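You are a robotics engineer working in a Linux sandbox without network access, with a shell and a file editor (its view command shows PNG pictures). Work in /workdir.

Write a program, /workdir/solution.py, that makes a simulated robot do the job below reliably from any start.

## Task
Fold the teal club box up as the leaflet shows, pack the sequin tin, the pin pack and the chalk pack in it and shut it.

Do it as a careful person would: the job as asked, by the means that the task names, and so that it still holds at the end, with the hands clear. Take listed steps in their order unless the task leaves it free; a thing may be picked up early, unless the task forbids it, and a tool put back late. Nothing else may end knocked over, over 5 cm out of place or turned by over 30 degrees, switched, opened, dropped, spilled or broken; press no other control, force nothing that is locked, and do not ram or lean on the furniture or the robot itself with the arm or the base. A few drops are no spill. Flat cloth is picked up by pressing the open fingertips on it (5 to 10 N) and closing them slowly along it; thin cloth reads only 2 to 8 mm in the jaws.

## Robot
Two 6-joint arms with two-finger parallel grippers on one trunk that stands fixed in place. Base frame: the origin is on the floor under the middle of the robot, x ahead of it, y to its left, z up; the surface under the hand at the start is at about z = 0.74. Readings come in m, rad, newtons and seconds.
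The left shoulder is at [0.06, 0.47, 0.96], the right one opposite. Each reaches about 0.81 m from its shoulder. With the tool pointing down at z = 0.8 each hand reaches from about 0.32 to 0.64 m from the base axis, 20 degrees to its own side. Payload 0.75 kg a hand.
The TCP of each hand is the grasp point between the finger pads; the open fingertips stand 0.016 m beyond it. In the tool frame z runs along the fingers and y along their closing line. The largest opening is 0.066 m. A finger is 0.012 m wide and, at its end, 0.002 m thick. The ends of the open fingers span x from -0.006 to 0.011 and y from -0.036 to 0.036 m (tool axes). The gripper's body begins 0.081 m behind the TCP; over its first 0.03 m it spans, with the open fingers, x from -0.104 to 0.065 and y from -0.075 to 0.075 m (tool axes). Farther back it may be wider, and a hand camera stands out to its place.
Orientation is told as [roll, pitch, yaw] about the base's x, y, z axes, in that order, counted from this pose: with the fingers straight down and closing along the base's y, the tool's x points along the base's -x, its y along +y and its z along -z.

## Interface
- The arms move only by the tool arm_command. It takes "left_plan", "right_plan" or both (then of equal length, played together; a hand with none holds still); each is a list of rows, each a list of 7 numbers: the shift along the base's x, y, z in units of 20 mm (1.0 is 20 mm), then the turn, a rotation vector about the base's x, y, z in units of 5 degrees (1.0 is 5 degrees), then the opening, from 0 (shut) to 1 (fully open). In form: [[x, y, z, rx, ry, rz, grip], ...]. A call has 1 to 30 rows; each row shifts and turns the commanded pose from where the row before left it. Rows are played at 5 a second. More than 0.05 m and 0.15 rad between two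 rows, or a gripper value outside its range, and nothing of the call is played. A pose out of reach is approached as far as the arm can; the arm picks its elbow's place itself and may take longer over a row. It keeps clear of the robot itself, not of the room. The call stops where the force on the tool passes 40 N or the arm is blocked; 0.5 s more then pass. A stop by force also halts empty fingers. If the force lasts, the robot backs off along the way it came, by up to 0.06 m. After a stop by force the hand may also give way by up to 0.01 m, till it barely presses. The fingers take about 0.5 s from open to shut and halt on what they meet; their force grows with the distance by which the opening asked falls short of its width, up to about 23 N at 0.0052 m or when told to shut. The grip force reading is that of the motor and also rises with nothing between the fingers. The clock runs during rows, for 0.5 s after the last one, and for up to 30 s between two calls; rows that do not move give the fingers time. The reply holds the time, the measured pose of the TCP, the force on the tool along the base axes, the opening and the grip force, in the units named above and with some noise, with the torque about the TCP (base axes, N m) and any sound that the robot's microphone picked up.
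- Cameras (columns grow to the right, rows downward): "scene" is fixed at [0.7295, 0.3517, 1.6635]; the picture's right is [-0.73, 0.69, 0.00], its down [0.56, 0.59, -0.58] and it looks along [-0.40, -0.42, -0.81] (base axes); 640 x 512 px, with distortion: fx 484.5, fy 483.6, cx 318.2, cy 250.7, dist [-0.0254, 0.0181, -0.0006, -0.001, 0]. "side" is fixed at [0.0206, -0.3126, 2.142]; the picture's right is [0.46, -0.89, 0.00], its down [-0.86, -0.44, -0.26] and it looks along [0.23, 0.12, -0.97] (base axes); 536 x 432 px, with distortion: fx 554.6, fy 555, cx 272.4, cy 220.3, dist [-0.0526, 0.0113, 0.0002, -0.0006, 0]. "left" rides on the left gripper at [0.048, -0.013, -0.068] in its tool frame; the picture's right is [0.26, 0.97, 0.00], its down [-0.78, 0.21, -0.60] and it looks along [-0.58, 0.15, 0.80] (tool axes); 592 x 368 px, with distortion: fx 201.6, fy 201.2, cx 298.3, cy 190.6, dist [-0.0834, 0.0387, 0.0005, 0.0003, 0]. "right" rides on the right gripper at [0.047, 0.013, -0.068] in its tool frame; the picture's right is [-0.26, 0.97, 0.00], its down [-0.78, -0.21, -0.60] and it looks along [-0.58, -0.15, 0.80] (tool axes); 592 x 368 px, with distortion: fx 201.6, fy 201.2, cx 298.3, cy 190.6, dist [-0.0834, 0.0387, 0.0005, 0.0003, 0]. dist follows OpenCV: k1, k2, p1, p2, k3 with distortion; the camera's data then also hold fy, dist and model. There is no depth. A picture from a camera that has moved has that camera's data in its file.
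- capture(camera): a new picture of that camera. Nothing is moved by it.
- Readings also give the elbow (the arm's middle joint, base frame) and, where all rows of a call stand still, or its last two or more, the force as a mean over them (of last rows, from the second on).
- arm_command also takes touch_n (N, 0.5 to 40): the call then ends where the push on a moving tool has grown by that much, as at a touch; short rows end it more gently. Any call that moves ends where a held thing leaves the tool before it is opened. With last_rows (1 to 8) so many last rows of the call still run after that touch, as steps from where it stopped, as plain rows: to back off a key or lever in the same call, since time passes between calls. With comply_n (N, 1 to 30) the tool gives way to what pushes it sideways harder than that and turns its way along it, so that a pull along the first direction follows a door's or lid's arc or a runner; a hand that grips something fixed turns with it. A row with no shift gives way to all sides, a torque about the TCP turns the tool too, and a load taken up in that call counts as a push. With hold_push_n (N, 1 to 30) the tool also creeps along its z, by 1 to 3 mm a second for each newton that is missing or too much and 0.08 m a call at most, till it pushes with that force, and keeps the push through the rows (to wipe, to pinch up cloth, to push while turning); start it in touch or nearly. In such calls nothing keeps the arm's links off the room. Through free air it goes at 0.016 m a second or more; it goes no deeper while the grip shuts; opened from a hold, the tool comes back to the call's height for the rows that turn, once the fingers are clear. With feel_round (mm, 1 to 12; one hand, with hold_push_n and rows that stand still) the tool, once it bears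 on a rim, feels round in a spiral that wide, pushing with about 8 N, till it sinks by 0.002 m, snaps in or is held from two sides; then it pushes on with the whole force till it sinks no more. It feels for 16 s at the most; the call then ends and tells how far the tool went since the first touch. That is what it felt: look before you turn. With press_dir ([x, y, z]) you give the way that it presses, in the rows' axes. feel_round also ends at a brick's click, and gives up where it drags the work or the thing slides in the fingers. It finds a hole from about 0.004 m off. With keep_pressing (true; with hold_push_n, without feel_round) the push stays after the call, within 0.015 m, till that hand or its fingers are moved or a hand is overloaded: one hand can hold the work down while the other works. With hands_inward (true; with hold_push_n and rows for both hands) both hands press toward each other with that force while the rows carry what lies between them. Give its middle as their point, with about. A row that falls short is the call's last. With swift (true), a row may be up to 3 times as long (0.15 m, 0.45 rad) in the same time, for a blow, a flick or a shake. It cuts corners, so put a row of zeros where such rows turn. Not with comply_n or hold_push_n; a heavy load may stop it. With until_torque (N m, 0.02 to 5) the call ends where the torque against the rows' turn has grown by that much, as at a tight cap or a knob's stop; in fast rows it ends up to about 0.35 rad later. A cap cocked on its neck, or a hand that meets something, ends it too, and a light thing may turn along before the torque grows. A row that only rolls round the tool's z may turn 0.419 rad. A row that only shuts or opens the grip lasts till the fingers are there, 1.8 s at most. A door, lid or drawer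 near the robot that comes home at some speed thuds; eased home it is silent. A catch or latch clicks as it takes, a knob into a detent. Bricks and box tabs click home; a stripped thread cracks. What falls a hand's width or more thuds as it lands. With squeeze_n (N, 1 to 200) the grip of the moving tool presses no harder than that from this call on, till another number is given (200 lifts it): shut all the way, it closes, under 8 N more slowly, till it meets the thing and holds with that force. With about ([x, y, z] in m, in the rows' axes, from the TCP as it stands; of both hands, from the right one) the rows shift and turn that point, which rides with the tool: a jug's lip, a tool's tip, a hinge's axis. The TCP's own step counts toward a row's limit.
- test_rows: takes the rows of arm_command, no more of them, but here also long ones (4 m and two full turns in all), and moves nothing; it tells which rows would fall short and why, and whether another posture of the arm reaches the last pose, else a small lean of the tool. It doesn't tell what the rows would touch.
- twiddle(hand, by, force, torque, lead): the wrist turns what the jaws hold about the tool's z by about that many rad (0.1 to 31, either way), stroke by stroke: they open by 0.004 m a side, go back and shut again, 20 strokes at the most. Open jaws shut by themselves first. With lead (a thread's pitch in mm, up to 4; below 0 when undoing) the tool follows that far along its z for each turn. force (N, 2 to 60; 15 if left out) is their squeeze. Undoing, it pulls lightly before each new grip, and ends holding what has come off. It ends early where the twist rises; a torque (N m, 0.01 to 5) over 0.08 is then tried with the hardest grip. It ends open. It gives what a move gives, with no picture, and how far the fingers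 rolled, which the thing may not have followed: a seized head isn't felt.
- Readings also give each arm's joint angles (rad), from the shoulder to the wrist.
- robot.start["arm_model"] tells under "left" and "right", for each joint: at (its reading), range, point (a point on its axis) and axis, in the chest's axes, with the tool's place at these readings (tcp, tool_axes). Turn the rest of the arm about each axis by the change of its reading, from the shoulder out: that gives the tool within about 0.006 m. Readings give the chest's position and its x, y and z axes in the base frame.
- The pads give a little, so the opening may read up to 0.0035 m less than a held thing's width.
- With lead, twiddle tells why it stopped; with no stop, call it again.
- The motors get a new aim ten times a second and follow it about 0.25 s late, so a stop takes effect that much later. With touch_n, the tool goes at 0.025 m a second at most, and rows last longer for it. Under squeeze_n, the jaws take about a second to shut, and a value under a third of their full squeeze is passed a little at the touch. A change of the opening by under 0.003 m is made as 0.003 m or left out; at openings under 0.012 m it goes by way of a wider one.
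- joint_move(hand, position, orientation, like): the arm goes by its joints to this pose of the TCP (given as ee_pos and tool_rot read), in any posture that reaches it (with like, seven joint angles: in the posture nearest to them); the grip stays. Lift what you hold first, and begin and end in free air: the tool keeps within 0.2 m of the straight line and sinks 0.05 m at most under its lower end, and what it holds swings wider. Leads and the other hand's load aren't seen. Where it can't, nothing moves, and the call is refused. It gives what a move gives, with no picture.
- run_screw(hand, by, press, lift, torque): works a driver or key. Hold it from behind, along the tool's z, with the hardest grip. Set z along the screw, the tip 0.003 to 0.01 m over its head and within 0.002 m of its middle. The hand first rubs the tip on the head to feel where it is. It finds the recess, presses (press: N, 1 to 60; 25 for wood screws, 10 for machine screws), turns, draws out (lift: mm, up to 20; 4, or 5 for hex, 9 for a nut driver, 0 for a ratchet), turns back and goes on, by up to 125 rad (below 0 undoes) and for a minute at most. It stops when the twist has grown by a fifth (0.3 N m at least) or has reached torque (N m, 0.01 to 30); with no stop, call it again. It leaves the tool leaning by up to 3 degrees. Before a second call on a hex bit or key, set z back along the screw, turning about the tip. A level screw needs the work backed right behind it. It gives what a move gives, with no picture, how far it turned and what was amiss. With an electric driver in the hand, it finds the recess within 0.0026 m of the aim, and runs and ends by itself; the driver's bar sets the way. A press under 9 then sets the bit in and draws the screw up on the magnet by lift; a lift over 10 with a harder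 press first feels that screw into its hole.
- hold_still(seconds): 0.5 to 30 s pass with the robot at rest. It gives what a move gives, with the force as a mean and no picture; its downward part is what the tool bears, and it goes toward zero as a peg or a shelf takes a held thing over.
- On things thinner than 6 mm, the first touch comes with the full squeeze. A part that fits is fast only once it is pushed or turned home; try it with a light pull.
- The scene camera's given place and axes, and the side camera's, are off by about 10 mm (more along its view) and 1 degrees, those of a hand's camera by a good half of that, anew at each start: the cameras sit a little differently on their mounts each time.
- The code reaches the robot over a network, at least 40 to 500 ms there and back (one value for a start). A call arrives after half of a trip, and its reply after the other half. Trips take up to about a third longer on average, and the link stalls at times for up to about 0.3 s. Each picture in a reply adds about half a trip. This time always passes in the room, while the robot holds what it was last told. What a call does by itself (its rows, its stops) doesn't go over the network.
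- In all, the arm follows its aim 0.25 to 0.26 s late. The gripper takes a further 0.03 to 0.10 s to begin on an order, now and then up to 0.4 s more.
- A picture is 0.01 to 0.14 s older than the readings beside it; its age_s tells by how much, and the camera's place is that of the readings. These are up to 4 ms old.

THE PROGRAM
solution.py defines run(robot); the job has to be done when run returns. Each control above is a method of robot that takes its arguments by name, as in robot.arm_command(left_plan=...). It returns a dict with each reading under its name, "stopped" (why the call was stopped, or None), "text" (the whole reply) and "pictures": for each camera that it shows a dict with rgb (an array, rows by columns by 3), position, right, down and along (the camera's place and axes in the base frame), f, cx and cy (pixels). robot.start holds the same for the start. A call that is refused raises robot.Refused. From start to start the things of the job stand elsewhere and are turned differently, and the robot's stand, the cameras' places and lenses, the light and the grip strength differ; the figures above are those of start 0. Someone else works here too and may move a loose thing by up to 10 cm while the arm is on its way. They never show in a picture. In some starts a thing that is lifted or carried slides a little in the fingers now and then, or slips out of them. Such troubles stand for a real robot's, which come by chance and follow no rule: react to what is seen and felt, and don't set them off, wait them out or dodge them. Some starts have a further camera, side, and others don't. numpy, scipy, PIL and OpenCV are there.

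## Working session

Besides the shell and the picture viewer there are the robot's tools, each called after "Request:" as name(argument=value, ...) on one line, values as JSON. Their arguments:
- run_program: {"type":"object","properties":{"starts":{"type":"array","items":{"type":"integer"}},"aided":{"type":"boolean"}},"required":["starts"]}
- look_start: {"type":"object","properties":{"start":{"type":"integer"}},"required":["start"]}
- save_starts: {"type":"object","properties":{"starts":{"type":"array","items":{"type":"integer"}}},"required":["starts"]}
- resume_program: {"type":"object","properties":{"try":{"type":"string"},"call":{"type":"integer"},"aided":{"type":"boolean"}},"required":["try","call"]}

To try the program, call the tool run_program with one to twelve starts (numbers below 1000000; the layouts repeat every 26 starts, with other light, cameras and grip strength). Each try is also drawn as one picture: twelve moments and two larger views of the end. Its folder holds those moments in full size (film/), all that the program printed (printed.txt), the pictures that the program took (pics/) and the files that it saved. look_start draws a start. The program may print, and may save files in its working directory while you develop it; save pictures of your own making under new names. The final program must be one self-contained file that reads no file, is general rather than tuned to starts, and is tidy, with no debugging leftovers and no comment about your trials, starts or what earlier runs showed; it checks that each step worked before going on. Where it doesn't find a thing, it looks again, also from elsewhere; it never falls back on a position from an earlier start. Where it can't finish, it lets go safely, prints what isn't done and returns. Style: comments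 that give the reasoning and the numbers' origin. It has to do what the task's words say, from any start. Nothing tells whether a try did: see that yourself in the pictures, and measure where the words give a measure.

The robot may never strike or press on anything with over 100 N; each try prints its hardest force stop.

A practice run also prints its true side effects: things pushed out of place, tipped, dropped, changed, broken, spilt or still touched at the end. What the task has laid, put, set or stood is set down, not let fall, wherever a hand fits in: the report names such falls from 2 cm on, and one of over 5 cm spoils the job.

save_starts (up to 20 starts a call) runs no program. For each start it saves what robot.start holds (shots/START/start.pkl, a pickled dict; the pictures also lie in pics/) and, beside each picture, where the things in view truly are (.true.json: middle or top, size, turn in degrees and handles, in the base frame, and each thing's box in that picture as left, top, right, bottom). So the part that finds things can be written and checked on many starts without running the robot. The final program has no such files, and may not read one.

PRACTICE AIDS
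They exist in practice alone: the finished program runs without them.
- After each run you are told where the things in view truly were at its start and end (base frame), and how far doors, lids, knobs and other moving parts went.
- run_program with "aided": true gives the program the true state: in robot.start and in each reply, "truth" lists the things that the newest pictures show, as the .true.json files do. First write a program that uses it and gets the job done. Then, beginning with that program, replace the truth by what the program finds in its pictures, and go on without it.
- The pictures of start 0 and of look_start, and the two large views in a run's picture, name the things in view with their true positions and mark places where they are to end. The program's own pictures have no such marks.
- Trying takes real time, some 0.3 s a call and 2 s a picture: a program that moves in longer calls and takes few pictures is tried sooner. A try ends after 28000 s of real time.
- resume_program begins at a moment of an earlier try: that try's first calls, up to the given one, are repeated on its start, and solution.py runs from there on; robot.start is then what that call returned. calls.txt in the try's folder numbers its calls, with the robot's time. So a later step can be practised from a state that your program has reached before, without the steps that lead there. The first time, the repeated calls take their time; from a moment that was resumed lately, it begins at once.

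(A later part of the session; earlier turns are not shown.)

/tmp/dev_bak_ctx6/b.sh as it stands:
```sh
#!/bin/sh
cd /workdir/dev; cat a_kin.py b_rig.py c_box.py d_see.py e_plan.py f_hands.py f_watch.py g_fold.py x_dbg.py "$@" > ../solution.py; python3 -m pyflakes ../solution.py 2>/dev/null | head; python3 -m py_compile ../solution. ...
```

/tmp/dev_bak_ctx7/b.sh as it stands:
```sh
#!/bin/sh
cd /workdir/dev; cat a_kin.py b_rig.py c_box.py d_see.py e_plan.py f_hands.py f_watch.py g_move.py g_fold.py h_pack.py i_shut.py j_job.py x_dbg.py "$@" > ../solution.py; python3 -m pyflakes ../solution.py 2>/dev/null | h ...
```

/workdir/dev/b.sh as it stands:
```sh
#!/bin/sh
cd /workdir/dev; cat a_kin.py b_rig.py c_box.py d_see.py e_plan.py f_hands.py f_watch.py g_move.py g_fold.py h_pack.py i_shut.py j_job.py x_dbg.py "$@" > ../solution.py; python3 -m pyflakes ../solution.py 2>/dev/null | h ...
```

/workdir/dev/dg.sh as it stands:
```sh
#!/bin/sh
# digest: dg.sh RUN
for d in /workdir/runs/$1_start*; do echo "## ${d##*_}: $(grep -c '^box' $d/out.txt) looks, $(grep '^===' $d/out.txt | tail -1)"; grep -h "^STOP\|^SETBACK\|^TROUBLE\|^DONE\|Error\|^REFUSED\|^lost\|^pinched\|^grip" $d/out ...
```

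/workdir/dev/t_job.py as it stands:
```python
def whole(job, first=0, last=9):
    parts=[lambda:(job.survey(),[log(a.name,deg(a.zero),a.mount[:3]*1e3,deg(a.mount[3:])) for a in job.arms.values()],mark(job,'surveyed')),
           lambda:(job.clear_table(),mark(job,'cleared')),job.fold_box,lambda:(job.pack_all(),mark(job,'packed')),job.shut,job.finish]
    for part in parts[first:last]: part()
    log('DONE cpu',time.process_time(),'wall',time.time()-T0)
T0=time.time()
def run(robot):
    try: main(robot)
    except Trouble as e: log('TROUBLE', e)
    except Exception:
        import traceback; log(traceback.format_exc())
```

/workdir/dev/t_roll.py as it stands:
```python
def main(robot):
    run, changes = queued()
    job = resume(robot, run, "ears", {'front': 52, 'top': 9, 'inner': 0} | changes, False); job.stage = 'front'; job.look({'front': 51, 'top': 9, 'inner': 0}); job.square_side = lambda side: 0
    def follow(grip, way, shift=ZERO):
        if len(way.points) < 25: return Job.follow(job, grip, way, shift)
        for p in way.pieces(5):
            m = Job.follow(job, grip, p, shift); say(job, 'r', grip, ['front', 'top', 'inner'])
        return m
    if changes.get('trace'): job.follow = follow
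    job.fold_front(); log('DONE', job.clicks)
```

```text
truly, at the end (base frame, m): teal club box middle [0.405, 0.007, 0.741], turned 177.0 degrees; sequin tin middle [0.364, -0.008, 0.753], turned 176.0 degrees; teal club box inside top [0.405, 0.006, 0.743], turned 177.0 degrees; pin pack middle [0.429, -0.017, 0.753], turned 177.0 degrees; chalk pack middle [0.401, 0.04, 0.752], turned -4.0 degrees; white lead middle [0.38, 0.503, 0.743]; white plug middle [0.359, 0.599, 0.746], turned 0.0 degrees; teal club box wall top middle [0.41, 0.086, 0.79], turned to 80.0 degrees (shut 90.0, open 0.0); teal club box right front ear middle [0.352, 0.089, 0.766], turned to 89.6 degrees (shut 90.0, open 0.0); teal club box front wall middle [0.41, 0.089, 0.766], turned to 89.5 degrees (shut 90.0, open 0.0); teal club box inner wall middle [0.409, 0.082, 0.767], turned to 99.0 degrees (shut 90.0, open 0.0); teal club box lid flap middle [0.409, 0.077, 0.763], turned to 84.8 degrees (shut 90.0, open 0.0); teal club box right back ear middle [0.341, -0.068, 0.766], turned to 89.4 degrees (shut 90.0, open 0.0); teal club box back wall middle [0.4, -0.075, 0.766], turned to 87.5 degrees (shut 90.0, open 0.0); teal club box left front ear middle [0.467, 0.082, 0.766], turned to 89.6 degrees (shut 90.0, open 0.0); teal club box left back ear middle [0.46, -0.074, 0.766], turned to 89.6 degrees (shut 90.0, open 0.0)
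truly, parts that move: teal club box inner wall turns from 90 (shut) to 0 (open) degrees: 0 at the start, -0.5 to 110.1 on the way, 99 at the end; teal club box wall top turns from 90 (shut) to 0 (open) degrees: -0 at the start, -0 to 97.3 on the way, 80 at the end; teal club box front wall turns from 90 (shut) to 0 (open) degrees: -0 at the start, -0 to 95.9 on the way, 89.5 at the end; teal club box right front ear turns from 90 (shut) to 0 (open) degrees: -0 at the start, -39.9 to 148.2 on the way, 89.6 at the end; teal club box left front ear turns from 90 (shut) to 0 (open) degrees: -0 at the start, -32.1 to 142.5 on the way, 89.6 at the end; teal club box right side turns from 90 (shut) to 0 (open) degrees: 0 at the start, 0 to 149.7 on the way, 89.7 at the end; teal club box left side turns from 90 (shut) to 0 (open) degrees: 0 at the start, 0 to 147.9 on the way, 89.7 at the end; teal club box right lid wing turns from 90 (shut) to 0 (open) degrees: 0 at the start, 0 to 146.3 on the way, 87.8 at the end

start 134: the program ran to its end; ended at 1388 s after 528 calls; force stops 0; side effects: none; picture: runs/076_start134/film.png
truly, at the start (base frame, m): teal club box middle [0.447, -0.112, 0.741], turned 143.0 degrees; sequin tin middle [0.521, -0.375, 0.75], turned -26.0 degrees; teal club box inside top [0.446, -0.113, 0.743], turned 143.0 degrees; pin pack middle [0.369, -0.485, 0.75], turned 110.0 degrees; chalk pack middle [0.461, 0.226, 0.749], turned -76.0 degrees; teal club box left lid wing middle [0.4, -0.339, 0.741], turned to 0.0 degrees (shut 90.0, open 0.0); teal club box lid flap middle [0.264, -0.352, 0.741], turned to 0.0 degrees (shut 90.0, open 0.0); teal club box lid middle [0.322, -0.276, 0.741], turned to 0.0 degrees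 (shut 90.0, open 0.0); teal club box right side middle [0.359, -0.045, 0.741], turned to 0.0 degrees (shut 90.0, open 0.0); teal club box right lid wing middle [0.24, -0.218, 0.741], turned to 0.0 degrees (shut 90.0, open 0.0); teal club box back wall middle [0.383, -0.196, 0.741], turned to -0.0 degrees (shut 90.0, open 0.0); teal club box left back ear middle [0.471, -0.262, 0.741], turned to 0.0 degrees (shut 90.0, open 0.0); teal club box right front ear middle [0.424, 0.041, 0.741], turned to -0.0 degrees (shut 90.0, open 0.0); teal club box right back ear middle [0.295, -0.129, 0.741], turned to 0.0 degrees (shut 90.0, open 0.0); teal club box front wall middle [0.511, -0.027, 0.741], turned to -0.0 degrees (shut 90.0, open 0.0); teal club box left side middle [0.535, -0.179, 0.741], turned to 0.0 degrees (shut 90.0, open 0.0)
truly, at the end (base frame, m): teal club box middle [0.401, 0.002, 0.741], turned 176.0 degrees; sequin tin middle [0.366, -0.02, 0.753], turned -2.0 degrees; teal club box inside top [0.401, 0.0, 0.743], turned 176.0 degrees; pin pack middle [0.432, -0.026, 0.753], turned 177.0 degrees; chalk pack middle [0.398, 0.033, 0.752], turned -4.0 degrees; white lead middle [0.38, 0.503, 0.743]; teal club box wall top middle [0.406, 0.08, 0.79], turned to 80.2 degrees (shut 90.0, open 0.0); teal club box right front ear middle [0.349, 0.084, 0.765], turned to 89.6 degrees (shut 90.0, open 0.0); teal club box front wall middle [0.406, 0.084, 0.766], turned to 89.5 degrees (shut 90.0, open 0.0); teal club box back wall middle [0.396, -0.08, 0.766], turned to 87.5 degrees (shut 90.0, open 0.0); teal club box right back ear middle [0.337, -0.072, 0.765], turned to 89.4 degrees (shut 90.0, open 0.0); teal club box inner wall middle [0.406, 0.077, 0.767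], turned to 98.9 degrees (shut 90.0, open 0.0); teal club box lid flap middle [0.406, 0.072, 0.763], turned to 84.8 degrees (shut 90.0, open 0.0); teal club box left back ear middle [0.455, -0.08, 0.766], turned to 89.4 degrees (shut 90.0, open 0.0); teal club box left front ear middle [0.464, 0.076, 0.766], turned to 89.6 degrees (shut 90.0, open 0.0); teal club box right side middle [0.315, 0.008, 0.766], turned to 90.1 degrees (shut 90.0, open 0.0)
truly, parts that move: teal club box left lid wing turns from 90 (shut) to 0 (open) degrees: 0 at the start, 0 to 154.6 on the way, 89.7 at the end; teal club box lid flap turns from 90 (shut) to 0 (open) degrees: 0 at the start, 0 to 120 on the way, 84.8 at the end; teal club box lid turns from 90 (shut) to 0 (open) degrees: 0 at the start, -0.1 to 94.9 on the way, 94.9 at the end; teal club box right side turns from 90 (shut) to 0 (open) degrees: 0 at the start, 0 to 149.5 on the way, 90.1 at the end; teal club box right lid wing turns from 90 (shut) to 0 (open) degrees: 0 at the start, 0 to 149 on the way, 87.9 at the end; teal club box back wall turns from 90 (shut) to 0 (open) degrees: -0 at the start, -1 to 90.6 on the way, 87.5 at the end; teal club box left back ear turns from 90 (shut) to 0 (open) degrees: 0 at the start, -41.1 to 172 on the way, 89.4 at the end; teal club box right front ear turns from 90 (shut) to 0 (open) degrees: -0 at the start, -39.4 to 148.3 on the way, 89.6 at the end

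start 132: the program ran to its end; ended at 1591 s after 597 calls; force stops 0; side effects: none; picture: runs/076_start132/film.png
truly, at the start (base frame, m): teal club box middle [0.521, -0.175, 0.741], turned 12.0 degrees; sequin tin middle [0.54, -0.447, 0.75], turned 60.0 degrees; teal club box inside top [0.52, -0.173, 0.743], turned 12.0 degrees; pin pack middle [0.406, -0.414, 0.75], turned 133.0 degrees; chalk pack middle [0.5, 0.233, 0.749], turned -128.0 degrees; teal club box left lid wing middle [0.378, 0.008, 0.741], turned to 0.0 degrees (shut 90.0, open 0.0); teal club box left back ear middle [0.39, -0.096, 0.741], turned to 0.0 degrees (shut 90.0, open 0.0); teal club box left front ear middle [0.435, -0.304, 0.741], turned to -0.0 degrees (shut 90.0, open 0.0); teal club box lid middle [0.477, 0.027, 0.741], turned to 0.0 degrees (shut 90.0, open 0.0); teal club box lid flap middle [0.456, 0.12, 0.741], turned to 0.0 degrees (shut 90.0, open 0.0); teal club box back wall middle [0.498, -0.072, 0.741], turned to -0.0 degrees (shut 90.0, open 0.0); teal club box inner wall middle [0.555, -0.331, 0.741], turned to 0.0 degrees (shut 90.0, open 0.0); teal club box wall top middle [0.549, -0.305, 0.741], turned to -0.0 degrees (shut 90.0, open 0.0); teal club box left side middle [0.412, -0.199, 0.741], turned to 0.0 degrees (shut 90.0, open 0.0); teal club box front wall middle [0.543, -0.278, 0.741], turned to -0.0 degrees (shut 90.0, open 0.0); teal club box right lid wing middle [0.574, 0.051, 0.741], turned to 0.0 degrees (shut 90.0, open 0.0)
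truly, at the end (base frame, m): teal club box middle [0.402, -0.008, 0.741], turned 3.0 degrees; sequin tin middle [0.365, 0.01, 0.753], turned 178.0 degrees; teal club box inside top [0.402, -0.007, 0.743], turned 3.0 degrees; pin pack middle [0.437, 0.015, 0.753], turned -180.0 degrees; chalk pack middle [0.403, -0.038, 0.752], turned 4.0 degrees; white lead middle [0.48, 0.503, 0.743]; white plug middle [0.501, 0.599, 0.746], turned 0.0 degrees; teal club box wall top middle [0.405, -0.087, 0.79], turned to 80.1 degrees (shut 90.0, open 0.0); teal club box left front ear middle [0.349, -0.089, 0.765], turned to 89.6 degrees (shut 90.0, open 0.0); teal club box front wall middle [0.405, -0.09, 0.766], turned to 89.5 degrees (shut 90.0, open 0.0); teal club box inner wall middle [0.405, -0.083, 0.767], turned to 98.9 degrees (shut 90.0, open 0.0); teal club box back wall middle [0.398, 0.074, 0.766], turned to 87.5 degrees (shut 90.0, open 0.0); teal club box lid flap middle [0.405, -0.078, 0.763], turned to 84.8 degrees (shut 90.0, open 0.0); teal club box left back ear middle [0.339, 0.067, 0.765], turned to 89.5 degrees (shut 90.0, open 0.0); teal club box right front ear middle [0.463, -0.084, 0.765], turned to 89.6 degrees (shut 90.0, open 0.0); teal club box right back ear middle [0.458, 0.073, 0.765], turned to 89.4 degrees (shut 90.0, open 0.0)
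truly, parts that move: teal club box left lid wing turns from 90 (shut) to 0 (open) degrees: 0 at the start, -0.8 to 151.2 on the way, 88.8 at the end; teal club box left back ear turns from 90 (shut) to 0 (open) degrees: 0 at the start, -68.9 to 156 on the way, 89.5 at the end; teal club box left front ear turns from 90 (shut) to 0 (open) degrees: -0 at the start, -68.9 to 145.7 on the way, 89.6 at the end; teal club box lid turns from 90 (shut) to 0 (open) degrees: 0 at the start, -0.1 to 94.9 on the way, 94.9 at the end; teal club box lid flap turns from 90 (shut) to 0 (open) degrees: 0 at the start, 0 to 116.3 on the way, 84.8 at the end; teal club box back wall turns from 90 (shut) to 0 (open) degrees: -0 at the start, -1.1 to 90.5 on the way, 87.5 at the end; teal club box inner wall turns from 90 (shut) to 0 (open) degrees: 0 at the start, 0 to 110.8 on the way, 98.9 at the end; teal club box wall top turns from 90 (shut) to 0 (open) degrees: -0 at the start, -0 to 97.7 on the way, 80.1 at the end

start 144: the program ran to its end; ended at 1314 s after 527 calls; force stops 0; side effects: none; picture: runs/076_start144/film.png
truly, at the start (base frame, m): teal club box middle [0.382, -0.096, 0.741], turned 35.0 degrees; sequin tin middle [0.339, -0.393, 0.75], turned -114.0 degrees; teal club box inside top [0.381, -0.095, 0.743], turned 35.0 degrees; pin pack middle [0.393, -0.5, 0.75], turned -18.0 degrees; chalk pack middle [0.284, 0.257, 0.749], turned -58.0 degrees; teal club box back wall middle [0.321, -0.01, 0.741], turned to -0.0 degrees (shut 90.0, open 0.0); teal club box right back ear middle [0.411, 0.054, 0.741], turned to 0.0 degrees (shut 90.0, open 0.0); teal club box lid middle [0.262, 0.072, 0.741], turned to -0.0 degrees (shut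 90.0, open 0.0); teal club box right side middle [0.472, -0.032, 0.741], turned to -0.0 degrees (shut 90.0, open 0.0); teal club box right lid wing middle [0.342, 0.133, 0.741], turned to 0.0 degrees (shut 90.0, open 0.0); teal club box left back ear middle [0.231, -0.074, 0.741], turned to 0.0 degrees (shut 90.0, open 0.0); teal club box left lid wing middle [0.179, 0.016, 0.741], turned to 0.0 degrees (shut 90.0, open 0.0); teal club box left side middle [0.292, -0.16, 0.741], turned to 0.0 degrees (shut 90.0, open 0.0); teal club box lid flap middle [0.207, 0.15, 0.741], turned to 0.0 degrees (shut 90.0, open 0.0); teal club box front wall middle [0.443, -0.182, 0.741], turned to -0.0 degrees (shut 90.0, open 0.0); teal club box left front ear middle [0.354, -0.248, 0.741], turned to -0.0 degrees (shut 90.0, open 0.0)
truly, at the end (base frame, m): teal club box middle [0.398, 0.002, 0.741], turned 2.0 degrees; teal club box inside top [0.398, 0.004, 0.743], turned 2.0 degrees; pin pack middle [0.421, 0.029, 0.753], turned -178.0 degrees; chalk pack middle [0.397, -0.027, 0.752], turned -178.0 degrees; white lead middle [0.38, 0.503, 0.743]; white plug middle [0.359, 0.599, 0.746], turned 0.0 degrees; white plug middle [0.401, 0.599, 0.746], turned 0.0 degrees; teal club box wall top middle [0.401, -0.076, 0.79], turned to 80.2 degrees (shut 90.0, open 0.0); teal club box left front ear middle [0.344, -0.079, 0.766], turned to 89.6 degrees (shut 90.0, open 0.0); teal club box front wall middle [0.401, -0.08, 0.766], turned to 89.5 degrees (shut 90.0, open 0.0); teal club box inner wall middle [0.401, -0.073, 0.767], turned to 98.8 degrees (shut 90.0, open 0.0); teal club box lid flap middle [0.401, -0.068, 0.763], turned to 85.8 degrees (shut 90.0, open 0.0); teal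 club box left back ear middle [0.335, 0.078, 0.766], turned to 89.5 degrees (shut 90.0, open 0.0); teal club box back wall middle [0.395, 0.084, 0.766], turned to 88.3 degrees (shut 90.0, open 0.0); teal club box right front ear middle [0.458, -0.074, 0.766], turned to 89.6 degrees (shut 90.0, open 0.0); teal club box right back ear middle [0.455, 0.08, 0.766], turned to 96.0 degrees (shut 90.0, open 0.0)
truly, parts that move: teal club box back wall turns from 90 (shut) to 0 (open) degrees: -0 at the start, -0.8 to 90.6 on the way, 88.3 at the end; teal club box right back ear turns from 90 (shut) to 0 (open) degrees: 0 at the start, -63.9 to 172 on the way, 96 at the end; teal club box lid turns from 90 (shut) to 0 (open) degrees: -0 at the start, -0.1 to 94.1 on the way, 94.1 at the end; teal club box right side turns from 90 (shut) to 0 (open) degrees: -0 at the start, -0 to 156.7 on the way, 89.9 at the end; teal club box right lid wing turns from 90 (shut) to 0 (open) degrees: 0 at the start, 0 to 153.8 on the way, 89.5 at the end; teal club box left back ear turns from 90 (shut) to 0 (open) degrees: 0 at the start, -44.7 to 157.2 on the way, 89.5 at the end; teal club box left lid wing turns from 90 (shut) to 0 (open) degrees: 0 at the start, 0 to 148.7 on the way, 87.8 at the end; teal club box left side turns from 90 (shut) to 0 (open) degrees: 0 at the start, 0 to 151 on the way, 89.7 at the end
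```

```bash
cd /workdir; dev/dg.sh 076 70 | sed 's/grip [a-z]* [a-z]* [345][0-9.]* [0-9.]* [0-9]*s [lr];//g; s/cpu.*//'
```

```text
## start120: 32 looks, === mark packed call 559 1390s
 grip chalk pack 0.0 7.5 143s l; SETBACK the chalk pack is not gripped across its width; SETBACK the fingertip slipped over the edge; pinched 21.6 906s r; pinched 19.7 908s r; pinched 8.4 910s r; SETBACK the fingertip slipped over the edge;    DONE 
## start121: 33 looks, === mark packed call 572 1410s
  SETBACK the fingertip slipped over the edge; pinched 20.2 907s r; pinched 8.3 909s r; SETBACK the fingertip slipped over the edge;    DONE 
## start122: 31 looks, === mark ears call 257 642s
  STOP call 308 stopped in row 6 (right hand): the force on the tool pas; SETBACK the right hand was stopped; pinched 8.4 923s r; STOP call 410 stopped in row 30 (right hand): the held thing left the; pinched 8.1 1035s r; pinched 8.1 1182s r; pinched 8.1 1302s r; pinched 8.1 1419s r; STOP call 636 stopped in row 1 (right hand): the held thing left the t; pinched 8.1 1567s r; TROUBLE the front wall is not locked;
## start124: 33 looks, === mark packed call 578 1398s
  pinched 21.5 793s r; pinched 20.0 795s r; pinched 8.5 798s r;2x SETBACK the fingertip slipped over the edge; grip sequin tin 0.0 0.1 1229s r; SETBACK the sequin tin is not gripped across its width;    DONE 
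## start125: 32 looks, === mark packed call 552 1321s
  SETBACK the fingertip slipped over the edge; pinched 21.4 838s r; pinched 16.6 840s r; pinched 8.3 842s r; SETBACK the fingertip slipped over the edge;    DONE 
## start126: 28 looks, === mark packed call 483 1346s
  pinched 21.3 835s r; pinched 21.0 837s r; pinched 8.4 840s r;    SETBACK the box has been moved; DONE 
## start127: 27 looks, === mark packed call 483 1297s
  pinched 20.8 830s r; pinched 18.4 832s r; pinched 8.4 834s r;    DONE 
## start129: 39 looks, === mark back call 463 1289s
 2x SETBACK the fingertip slipped over the edge; pinched 21.4 941s r; pinched 20.0 943s r; pinched 8.5 946s r; SETBACK the fingertip slipped over the edge;   grip chalk pack 0.0 0.1 1456s l; SETBACK the chalk pack is not gripped across its width;9x SETBACK no hand can take the chalk pack to its place; TROUBLE the chalk pack is not in the box;
## start130: 30 looks, === mark packed call 554 1301s
  SETBACK the fingertip slipped over the edge; pinched 20.6 774s l; pinched 18.8 776s l; pinched 8.6 778s l;  grip pin pack 0.0 0.0 1175s r; SETBACK the pin pack is not gripped across its width;   DONE 
## start132: 31 looks, === mark packed call 554 1450s
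  SETBACK the fingertip slipped over the edge; pinched 8.5 852s r; SETBACK the fingertip slipped over the edge;   SETBACK the pin pack does not reach the floor;   DONE 
## start134: 27 looks, === mark packed call 486 1253s
  pinched 8.3 778s l;    DONE 
## start144: 27 looks, === mark packed call 486 1195s
  pinched 18.1 750s r; pinched 8.2 752s r;    DONE 
```

```bash
cd /workdir; sed -n '/^=== mark ears/,$p' runs/076_start122/out.txt | grep -v '^confirm\|^pair\|^item\|^tight\|^move\|^fit' | cut -c1-170 | head -30; echo; sed -n '/^grip pin/,/^=== mark packed/p' runs/076_start132/out.txt | cut -c1-150 | head -16; echo; sed -n '/^grip chalk pack 0.0/,$p' runs/076_start129/out.txt | cut -c1-150 | head -12
```

```text
=== mark ears call 257 642s
hold 657s l tip -0.0 59.7 0.2 | miss -2.5 2.2 -2.9 | F -1 -1 19 | 
touch 670s r tip 0.2 -180.2 0.5 | miss -2.6 -0.0 0.5 | F -2 -12 6 | 
lift 674s r tip 0.7 -168.6 34.4 | miss -1.7 0.5 -0.4 | F -0 -10 4 | 
dwell 688s r tip 2.3 -52.8 84.8 | miss 0.2 0.2 0.4 | F -0 -2 -0 | 95.4
box c280 708s q89 400 -65 1.5 (3 2 0.2) front 57/53 top 5/10 inner 0
hold 722s l tip -33.0 13.0 0.8 | miss -0.9 1.1 -2.2 | F 2 -3 20 |  | box 397.2 -66.8 1.3 0.0
square 730s r tip 90.2 -41.0 37.0 | miss 0.9 1.7 -2.0 | F 8 3 0 | 92.0
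square 732s r tip 111.7 -44.8 84.4 | miss 0.9 -2.1 1.7 | F 0 -1 -1 | 86.0
hold 746s r tip 38.6 -29.0 4.2 | miss 0.2 -0.3 1.2 | F -1 -0 21 | 
square 753s l tip -83.9 48.4 36.2 | miss -1.1 2.7 -2.9 | F -4 1 -2 | 92.0
square 755s l tip -106.1 46.9 82.0 | miss -0.8 1.2 0.1 | F 1 0 -1 | 85.6
box c302 764s q93 399 -63 1.4 (3 3 0.1) front 58/52 top 0/10 rs 86 ls 86
hold 771s l tip 0.3 58.5 0.7 | miss -2.0 0.4 -2.3 | F 0 -2 17 | 
STOP call 308 stopped in row 6 (right hand): the force on the tool passed its limit at 43 N (the readings are from after the stop); the commande
SETBACK the right hand was stopped
box c318 797s q80 402 -10 1.7 (3 3 0.4) front 66/53 top 19/32 inner 19 rs 85 rfe 83 ls 85 lfe 84
box c333 840s q83 400 -62 2.1 (3 2 0.0) front 58/53 top 20/32
hold 861s l tip -32.7 13.9 1.2 | miss -0.7 2.0 -1.8 | F 1 -3 18 | 
square 868s r tip 90.2 -39.8 38.5 | miss 0.9 3.3 -0.5 | F 8 2 -1 | 92.0
square 870s r tip 104.8 -43.4 87.6 | miss 0.5 -0.4 1.5 | F -0 1 -2 | 86.0
hold 881s r tip 38.1 -27.4 3.2 | miss -0.0 0.7 0.2 | F 2 1 20 | 
square 887s l tip -83.8 51.1 37.3 | miss -0.9 4.2 -1.6 | F -6 4 -2 | 92.0
square 889s l tip -96.1 48.1 87.9 | miss 1.1 1.2 1.6 | F 0 -0 -1 | 85.6
box c356 898s q87 399 -61 2.3 (3 3 0.4) top 22/32 inner 24/17 rs 86 ls 86
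hold 907s l tip 1.2 61.1 0.8 | miss -1.4 3.6 -2.2 | F -3 5 23 | 
roll 920s r tip 1.2 -51.6 10.2 | miss -2.2 4.3 -1.7 | F 2 3 -0 | 87.6 29.2 118.3
pinched 8.4 923s r tip 2.0 -76.4 7.6 | miss 0.1 0.0 -0.0 | F 0 -1 0 | 90.6 58.8 120.6
dragged 927s r tip 2.4 -72.0 3.9 | miss 1.4 -5.0 -3.6 | F 2 16 17 | 90.6 59.8 119.6 | box 397.6 -69.4 2.3 0.0
left 929s r tip 0.9 -75.1 77.9 | miss -1.6 1.4 1.1 | F -0 -0 -2 | 53.7 32.3 69.5

grip pin pack 41.1 6.8 1299s r tip -8.8 -404.9 3.3 | miss 0.7 0.4 -1.6 | F -1 -1 0 | 
confirm 1 105
down 1314s r tip 33.4 23.8 18.5 | miss 2.7 1.5 10.6 | F -2 -1 7 |  | box 401.4 -3.2 2.6 0.0
down 1327s r tip -9.0 -408.1 9.4 | miss 1.5 -1.5 4.4 | F -2 1 8 | 
SETBACK the pin pack does not reach the floor
fit 501 635 {'right side': (35, 72)}
fit 503 637 {'right side': (35, 72)}
fit 502 636 {'right side': (35, 72)}
box c503 1343s q79 401 -7 3.4 (-0 -3 1.1) lbe 81/88 lw 96/89
grip pin pack 41.0 8.3 1358s r tip -11.4 -408.1 3.0 | miss -2.8 -1.4 -2.0 | F -2 -0 3 | 
confirm 0 105
down 1374s r tip 32.0 19.5 6.8 | miss -0.1 -3.6 -1.2 | F -0 0 0 | 
item pin 73 [434.  18.   5.] [ -1.   1. 182.] 0
fit 496 628 {'right side': (34, 72)}
fit 498 627 {'right side': (34, 72)}
fit 498 627 {'right side': (34, 72)}

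grip chalk pack 0.0 0.1 1456s l tip -29.8 343.8 2.1 | miss -2.6 2.6 -2.9 | F -1 -0 -0 | 
SETBACK the chalk pack is not gripped across its width
fit 501 563 {}
box c552 1468s q89 401 -5 3.2 (-1 -0 0.0) top 73/80
item cha 72 [375. 246.  -1.] [-1. -1.  0.] 0
SETBACK no hand can take the chalk pack to its place
fit 519 639 {'right side': (38, 91)}
fit 520 640 {'right side': (38, 92)}
fit 520 640 {'right side': (38, 92)}
box c563 1487s q81 402 -5 3.4 (-1 0 0.2) top 71/80 lfe 83/90
SETBACK no hand can take the chalk pack to its place
fit 515 636 {'right side': (36, 90)}
```

View /workdir/runs/076_start129/film.png

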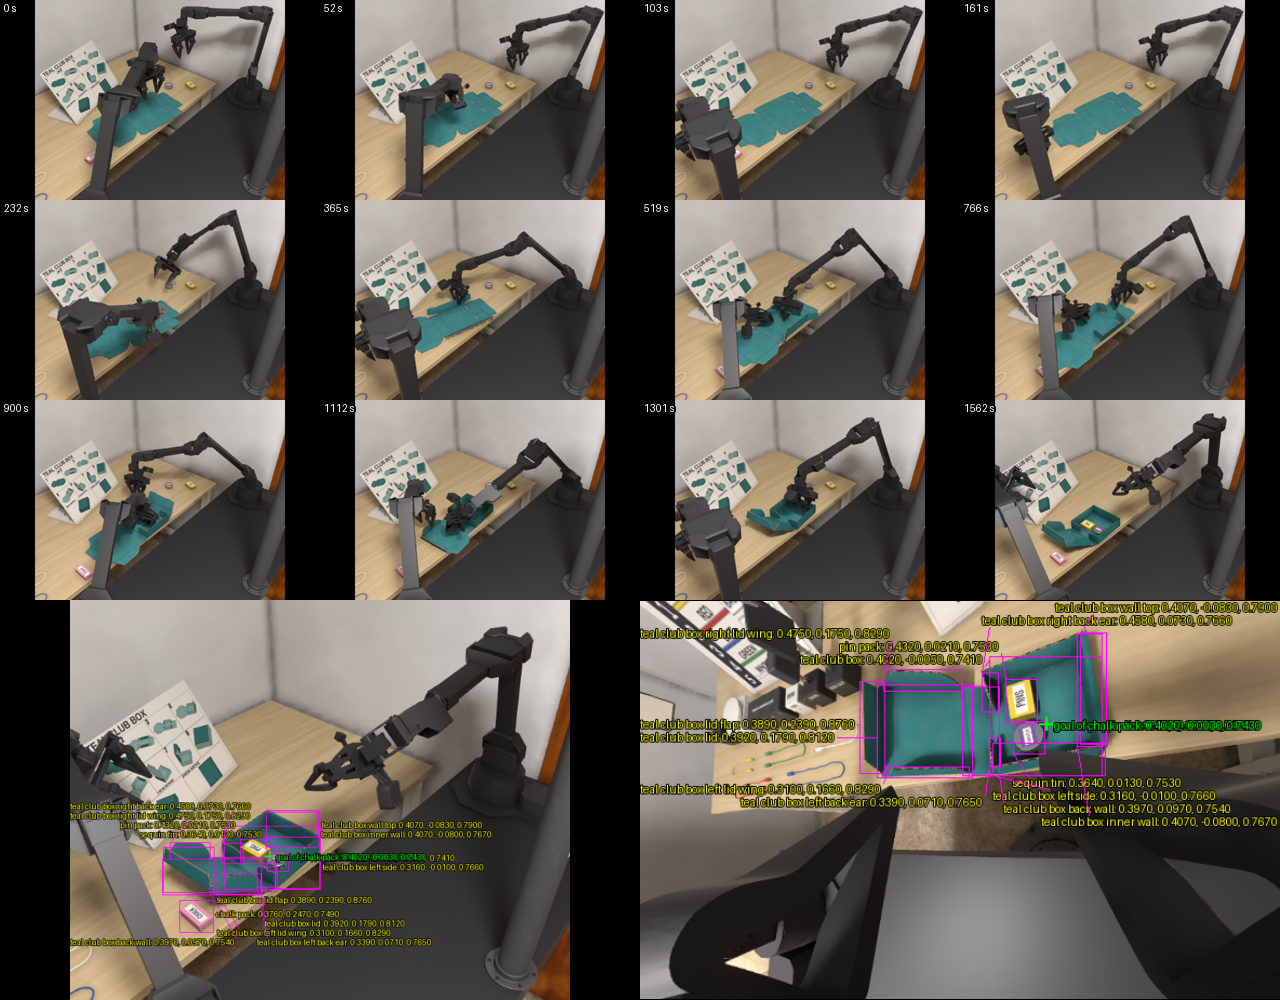

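```bash
cd /workdir/dev; printf "'076_start122', {'trace': 1}\n" > queue.txt; ./b.sh t_job.py t_roll.py; sed -n 303,310p ../runs/076_start122/calls.txt | cut -c1-200; ls ../runs/076_start122/pics | awk -F_ '$1>=300 && $1<=312' | grep png
```

```text
303 768.5 s arm_command
304 768.6 s capture
305 771.0 s arm_command
306 773.2 s arm_command
307 779.8 s arm_command
308 781.6 s arm_command
309 782.5 s arm_command
310 784.7 s arm_command
300_right.png
304_left.png
```

Request:
resume_program(try="076_start122", call=302, aided=true)

```text
start 122: the program ran to its end; ended at 910 s after 78 calls; force stops 1, the hardest at 40 N; side effects: none; picture: runs/077_start122/film.png
truly, at the start (base frame, m): teal club box middle [0.384, -0.129, 0.741], turned -34.0 degrees; sequin tin middle [0.358, -0.469, 0.75], turned 83.0 degrees; teal club box inside top [0.385, -0.128, 0.743], turned -34.0 degrees; pin pack middle [0.577, -0.511, 0.75], turned 0.0 degrees; chalk pack middle [0.432, 0.224, 0.749], turned 64.0 degrees; teal club box right front ear middle [0.415, -0.281, 0.741], turned to -0.0 degrees (shut 90.0, open 0.0); teal club box inner wall middle [0.294, -0.262, 0.741], turned to 0.0 degrees (shut 90.0, open 0.0); teal club box wall top middle [0.309, -0.239, 0.741], turned to -0.0 degrees (shut 90.0, open 0.0); teal club box front wall middle [0.325, -0.217, 0.741], turned to -0.0 degrees (shut 90.0, open 0.0); teal club box left back ear middle [0.353, 0.02, 0.741], turned to 0.0 degrees (shut 90.0, open 0.0); teal club box left side middle [0.293, -0.067, 0.741], turned to 0.0 degrees (shut 90.0, open 0.0); teal club box right side middle [0.476, -0.192, 0.741], turned to 0.0 degrees (shut 90.0, open 0.0); teal club box back wall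 middle [0.444, -0.042, 0.741], turned to -0.0 degrees (shut 90.0, open 0.0); teal club box left lid wing middle [0.42, 0.1, 0.741], turned to 0.0 degrees (shut 90.0, open 0.0); teal club box left front ear middle [0.232, -0.156, 0.741], turned to -0.0 degrees (shut 90.0, open 0.0); teal club box lid middle [0.501, 0.041, 0.741], turned to 0.0 degrees (shut 90.0, open 0.0)
truly, at the end (base frame, m): teal club box middle [0.397, -0.069, 0.742], turned 2.0 degrees; sequin tin middle [0.358, -0.469, 0.75], turned 83.0 degrees; teal club box inside top [0.397, -0.068, 0.743], turned 2.0 degrees; pin pack middle [0.577, -0.511, 0.75], turned 0.0 degrees; chalk pack middle [0.454, 0.33, 0.749], turned -1.0 degrees; teal club box wall top middle [0.4, -0.148, 0.79], turned to 80.0 degrees (shut 90.0, open 0.0); teal club box right side middle [0.484, -0.066, 0.766], turned to 88.7 degrees (shut 90.0, open 0.0); teal club box right back ear middle [0.454, 0.009, 0.766], turned to 93.8 degrees (shut 90.0, open 0.0); teal club box right front ear middle [0.458, -0.146, 0.766], turned to 89.6 degrees (shut 90.0, open 0.0); teal club box right lid wing middle [0.489, 0.144, 0.742], turned to 0.1 degrees (shut 90.0, open 0.0); teal club box inner wall middle [0.4, -0.144, 0.767], turned to 99.0 degrees (shut 90.0, open 0.0); teal club box lid middle [0.389, 0.137, 0.742], turned to -0.1 degrees (shut 90.0, open 0.0); teal club box front wall middle [0.4, -0.151, 0.766], turned to 89.5 degrees (shut 90.0, open 0.0); teal club box back wall middle [0.393, 0.036, 0.742], turned to 0.0 degrees (shut 90.0, open 0.0); teal club box left front ear middle [0.342, -0.15, 0.766], turned to 89.6 degrees (shut 90.0, open 0.0); teal club box left back ear middle [0.334, 0.008, 0.766], turned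 to 86.6 degrees (shut 90.0, open 0.0)
truly, parts that move: teal club box right front ear turns from 90 (shut) to 0 (open) degrees: -0 at the start, -35.7 to 142.8 on the way, 89.6 at the end; teal club box inner wall turns from 90 (shut) to 0 (open) degrees: 0 at the start, -0.1 to 107.9 on the way, 99 at the end; teal club box wall top turns from 90 (shut) to 0 (open) degrees: -0 at the start, -0 to 97.4 on the way, 80 at the end; teal club box front wall turns from 90 (shut) to 0 (open) degrees: -0 at the start, -0 to 95.4 on the way, 89.5 at the end; teal club box left back ear turns from 90 (shut) to 0 (open) degrees: 0 at the start, -28.8 to 154.4 on the way, 86.6 at the end; teal club box left side turns from 90 (shut) to 0 (open) degrees: 0 at the start, 0 to 147 on the way, 88.7 at the end; teal club box right side turns from 90 (shut) to 0 (open) degrees: 0 at the start, 0 to 148.8 on the way, 88.7 at the end; teal club box back wall turns from 90 (shut) to 0 (open) degrees: -0 at the start, -0.8 to 0.1 on the way, 0 at the end
```

```bash
cd /workdir; grep -v '^confirm\|^item\|^tight\|^move\|^fit' runs/077_start122/out.txt | cut -c1-190 | head -24; grep -h '^roll' runs/076_start*/out.txt | cut -c1-130 | head -20
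```

```text
Q '076_start122', {'trace': 1}
box c263 771s q88 400 -64 1.4 (3 2 0.2) front 53 top 10 inner 0 rs 86 rfe 84 rbe 94 ls 86 lfe 84 lbe 86
box c269 777s q87 400 -64 1.4 (3 2 0.2) rs 86 ls 86
pair 2 322 1.17 right 1.0 0.17 51.13
hold 787s l tip -0.5 57.3 0.7 | miss -2.7 -0.1 -2.4 | F 0 1 19 |  | box 397.4 -66.2 1.2 0.0
r 790s r tip 3.1 -156.0 59.6 | miss -0.0 -1.6 -0.9 | F 0 -0 1 | 51.9 10.3 2.5
r 792s r tip 2.0 -116.5 61.1 | miss -1.0 1.6 -0.2 | F -2 -2 0 | 72.8 11.9 3.5
r 794s r tip -0.2 -89.2 71.0 | miss -3.0 2.5 -0.8 | F -2 -2 2 | 86.2 12.4 3.5
r 795s r tip -2.1 -69.2 70.7 | miss -4.9 5.3 -1.5 | F -0 -8 3 | 91.6 24.5 9.3
r 797s r tip -2.3 -60.7 63.1 | miss -5.1 3.6 -3.3 | F 0 -3 6 | 91.8 50.3 11.5
r 798s r tip -2.4 -58.0 55.3 | miss -5.1 -3.3 -1.0 | F -7 -8 17 | 91.5 60.8 26.3
STOP call 280 stopped in row 5 (right hand): the force on the tool passed its limit at 40 N (the readings are from after the stop); the commande
SETBACK the right hand was stopped
box c290 816s q80 404 -10 2.0 (3 2 0.2) front 65/53 top 19/35 inner 19/13 rs 85 rfe 83 ls 85 lfe 83
box c305 858s q82 399 -62 1.5 (3 2 0.1) front 58/53 top 20/35 inner 21/13
box c311 862s q87 399 -62 1.6 (2 2 0.2) top 19/35 inner 21/13 rs 84 ls 86
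pair 2 340 1.17 right 1.0 0.17 51.26
hold 874s l tip 2.2 58.5 0.9 | miss 0.1 0.9 -2.1 | F 0 0 20 | 
r 877s r tip 2.1 -140.6 65.1 | miss -0.5 -0.4 -0.2 | F 0 -0 1 | 52.7 34.9 12.7
r 879s r tip -0.3 -98.6 67.0 | miss -2.8 4.9 1.0 | F -1 -2 -0 | 63.5 35.4 12.7
r 880s r tip -0.3 -71.6 71.5 | miss -2.8 3.6 1.1 | F -2 -2 1 | 83.8 36.5 12.7
r 882s r tip -3.7 -54.8 60.6 | miss -6.1 7.6 -4.1 | F -1 -3 3 | 90.9 55.1 20.6
r 884s r tip -3.4 -53.1 46.7 | miss -5.8 -1.3 -6.6 | F -3 -3 8 | 90.7 65.3 45.2
r 885s r tip -1.2 -50.6 30.3 | miss -3.6 -1.2 -4.8 | F -1 -1 5 | 88.5 93.5 40.7
roll 902s r tip -8.7 -60.0 14.8 | miss -1.8 3.6 2.8 | F -0 1 4 | 90.3 97.9 55.0
roll 903s r tip -4.4 -60.5 15.9 | miss -1.9 2.5 3.9 | F -1 2 4 | 89.9 98.1 54.2
roll 920s r tip 1.2 -51.6 10.2 | miss -2.2 4.3 -1.7 | F 2 3 -0 | 87.6 29.2 118.3
roll 1031s r tip 4.2 -53.3 23.5 | miss 1.5 2.7 11.6 | F -1 -1 4 | 88.6 43.6 103.7
roll 1179s r tip 1.2 -53.0 16.7 | miss -1.4 4.2 4.7 | F -1 2 4 | 88.9 45.3 107.0
roll 1299s r tip 0.2 -53.4 15.0 | miss -2.5 3.8 3.1 | F 0 1 4 | 89.0 46.1 107.7
roll 1416s r tip 2.5 -52.6 16.9 | miss -0.6 4.6 4.9 | F -1 0 6 | 88.9 45.3 106.3
roll 1563s r tip 2.3 -52.7 21.8 | miss -0.4 4.0 9.8 | F -2 -1 4 | 88.7 44.5 104.5
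roll 790s r tip -1.5 -55.6 16.8 | miss -1.1 4.7 4.9 | F -2 2 6 | 90.5 98.1 50.5
roll 835s r tip -4.4 -52.6 15.2 | miss -2.0 4.2 3.3 | F 1 2 5 | 90.6 98.1 51.8
roll 831s r tip -10.2 -62.4 15.2 | miss -1.6 2.6 3.2 | F -1 0 4 | 90.5 98.1 53.0
roll 826s r tip -1.9 -51.8 15.9 | miss 0.4 3.2 3.9 | F -1 2 5 | 90.2 98.1 52.3
roll 937s r tip -1.2 -53.0 15.6 | miss 0.3 4.1 3.6 | F -1 1 5 | 90.6 98.2 51.6
roll 771s l tip 4.6 -58.2 16.0 | miss 0.5 2.1 4.0 | F 1 0 4 | 89.2 97.3 53.9
roll 847s r tip -1.1 -54.8 14.8 | miss -1.7 2.8 2.8 | F -0 1 5 | 89.2 97.7 54.5
roll 775s l tip 5.9 -55.9 15.7 | miss 2.5 3.0 3.7 | F 1 0 4 | 90.5 98.2 52.8
roll 746s r tip -0.5 -64.7 14.4 | miss -0.1 2.1 2.4 | F -1 -0 5 | 90.5 98.0 53.3
```

```bash
cd /workdir; for d in runs/076_start* runs/074_start*; do echo "${d##*_start}: $(sed -n '1,/^=== mark sides/p' $d/out.txt | grep '^dwell' | awk -F'|' '{split($1,a," "); split($3,f," "); split($4,g," "); printf "%s z%.0f F%s %s; ", a[3], a[7], f[4], g[1]}') sq $(grep '^square' $d/out.txt | head -4 | awk -F'|' 'NR%2==0{split($4,g," "); printf "%s ", g[1]}') roll $(grep -m1 '^roll' $d/out.txt | awk -F'|' '{print $4}')"; done; sed -n '/^=== mark cleared/,/^=== mark ears/p' runs/076_start122/out.txt | grep '^box\|^ear\|^dwell' | cut -c1-150
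```

```text
120: r z19 F11 151.8; l z17 F10 153.8;  sq 87.0 88.9  roll  90.3 97.9 55.0
121: r z20 F12 149.0; l z16 F9 158.0;  sq 86.1 91.9  roll  89.9 98.1 54.2
122: r z21 F12 148.8; l z21 F11 147.0;  sq 86.0 85.6  roll  87.6 29.2 118.3
124: r z22 F10 147.3; l z18 F8 155.8;  sq 85.3 89.8  roll  90.5 98.1 50.5
125: r z21 F12 148.1; l z19 F11 150.6;  sq 85.8 87.5  roll  90.6 98.1 51.8
126: r z19 F12 148.5; l z20 F10 150.4;  sq 86.6 87.8  roll  90.5 98.1 53.0
127: r z20 F11 150.8; l z21 F10 148.8;  sq 87.1 86.7  roll  90.2 98.1 52.3
129: r z21 F12 150.3; l z15 F8 156.5;  sq 87.1  roll  90.6 98.2 51.6
130: l z21 F13 147.9; r z21 F12 149.7;  sq 86.7 85.6  roll  89.2 97.3 53.9
132: r z16 F8 157.6; l z15 F10 157.9;  sq 89.6 91.9  roll  89.2 97.7 54.5
134: l z21 F11 150.2; r z22 F10 149.5;  sq 87.1 86.7  roll  90.5 98.2 52.8
144: r z15 F10 156.7; l z18 F10 151.0;  sq 88.6 87.4  roll  90.5 98.0 53.3
105: r z22 F12 147.9; l z17 F10 153.8;  sq 85.8 89.1  roll  88.6 97.3 55.9
106: r z22 F11 148.2; l z17 F10 154.9;  sq 85.8 89.4  roll  90.3 25.6 124.5
107: r z22 F11 148.9; l z20 F11 149.6;  sq 86.8 87.6  roll  88.5 97.2 54.2
109: r z22 F12 149.5; l z16 F9 156.6;  sq 86.4 90.0  roll  88.5 97.2 54.9 
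111: r z22 F11 148.4; l z22 F12 149.1;  sq 85.9 86.6  roll  89.6 33.9 118.6
112: r z19 F11 151.4; l z18 F10 156.0;  sq 86.9 89.7  roll  88.6 96.4 58.5
113: r z22 F11 148.7; l z20 F11 149.8;  sq 86.2 87.2  roll  88.5 92.8 60.7
114: r z19 F10 148.9; l z21 F10 148.3;  sq 86.3 86.4  roll  88.5 97.4 52.6
115: r z20 F12 149.4; l z20 F10 149.8;  sq 86.6 87.3  roll  90.0 97.6 53.8
117: r z21 F12 147.9; l z21 F11 149.0;  sq 85.6 86.6  roll  88.5 97.4 53.8
118: r z16 F9 155.9; l z18 F12 148.6;  sq 88.5 86.5  roll  90.5 23.7 124.0 
128: l z20 F12 148.0; r z19 F12 148.4;  sq 86.3 85.8  roll  88.6 97.3 54.1
box c93 199s q98 409 -63 -17.2 (2 2 -0.0) 
box c105 219s q98 408 -58 -13.6 (2 3 0.1) 
dwell 264s r tip 60.4 -51.8 21.0 | miss 0.7 0.7 2.3 | F 7 1 12 | 148.8
box c126 282s q89 408 -58 -13.4 (3 2 -0.0) rs 86 rfe -15 rbe -17
dwell 332s l tip -54.2 56.4 20.9 | miss 0.4 0.2 3.9 | F -6 -1 11 | 147.0
box c148 353s q90 410 -57 -13.5 (3 2 0.1) ls 85 lfe -13 lbe -14
box c162 392s q85 399 -63 1.6 (3 3 0.3) 
ear 421s l tip 60.8 54.2 11.3 | miss 0.2 1.9 -0.7 | F -2 2 1 | 141.0 77.7
box c178 433s q91 398 -63 1.5 (2 2 0.2) rs 78 rbe 79
ear 452s l tip 66.0 53.3 11.3 | miss 0.1 2.8 -0.7 | F -3 3 1 | 146.0 72.9
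box c193 470s q90 398 -63 1.5 (3 2 0.2) rs 73 rbe 84
ear 496s l tip 69.5 51.4 10.8 | miss -0.2 2.3 -1.2 | F -3 4 2 | 163.5 72.7
box c209 515s q89 398 -64 1.5 (3 2 0.2) rs 73 rbe 93
ear 539s l tip -51.8 53.4 11.3 | miss -2.8 0.0 -0.8 | F -1 3 1 | 154.4 73.0
box c226 557s q90 398 -63 1.3 (3 2 0.3) ls 70 lbe 87
ear 587s r tip 66.4 -53.0 10.3 | miss 0.9 -2.7 -1.6 | F -2 -3 2 | 142.8 70.9
box c241 600s q88 397 -63 1.4 (2 2 0.2) rs 73 rfe 80
ear 625s r tip -63.2 -50.2 9.9 | miss -1.3 -0.5 -2.1 | F 0 -3 2 | 149.3 70.1
box c257 642s q90 399 -64 1.3 (3 2 -0.0) ls 70 lfe 83
```

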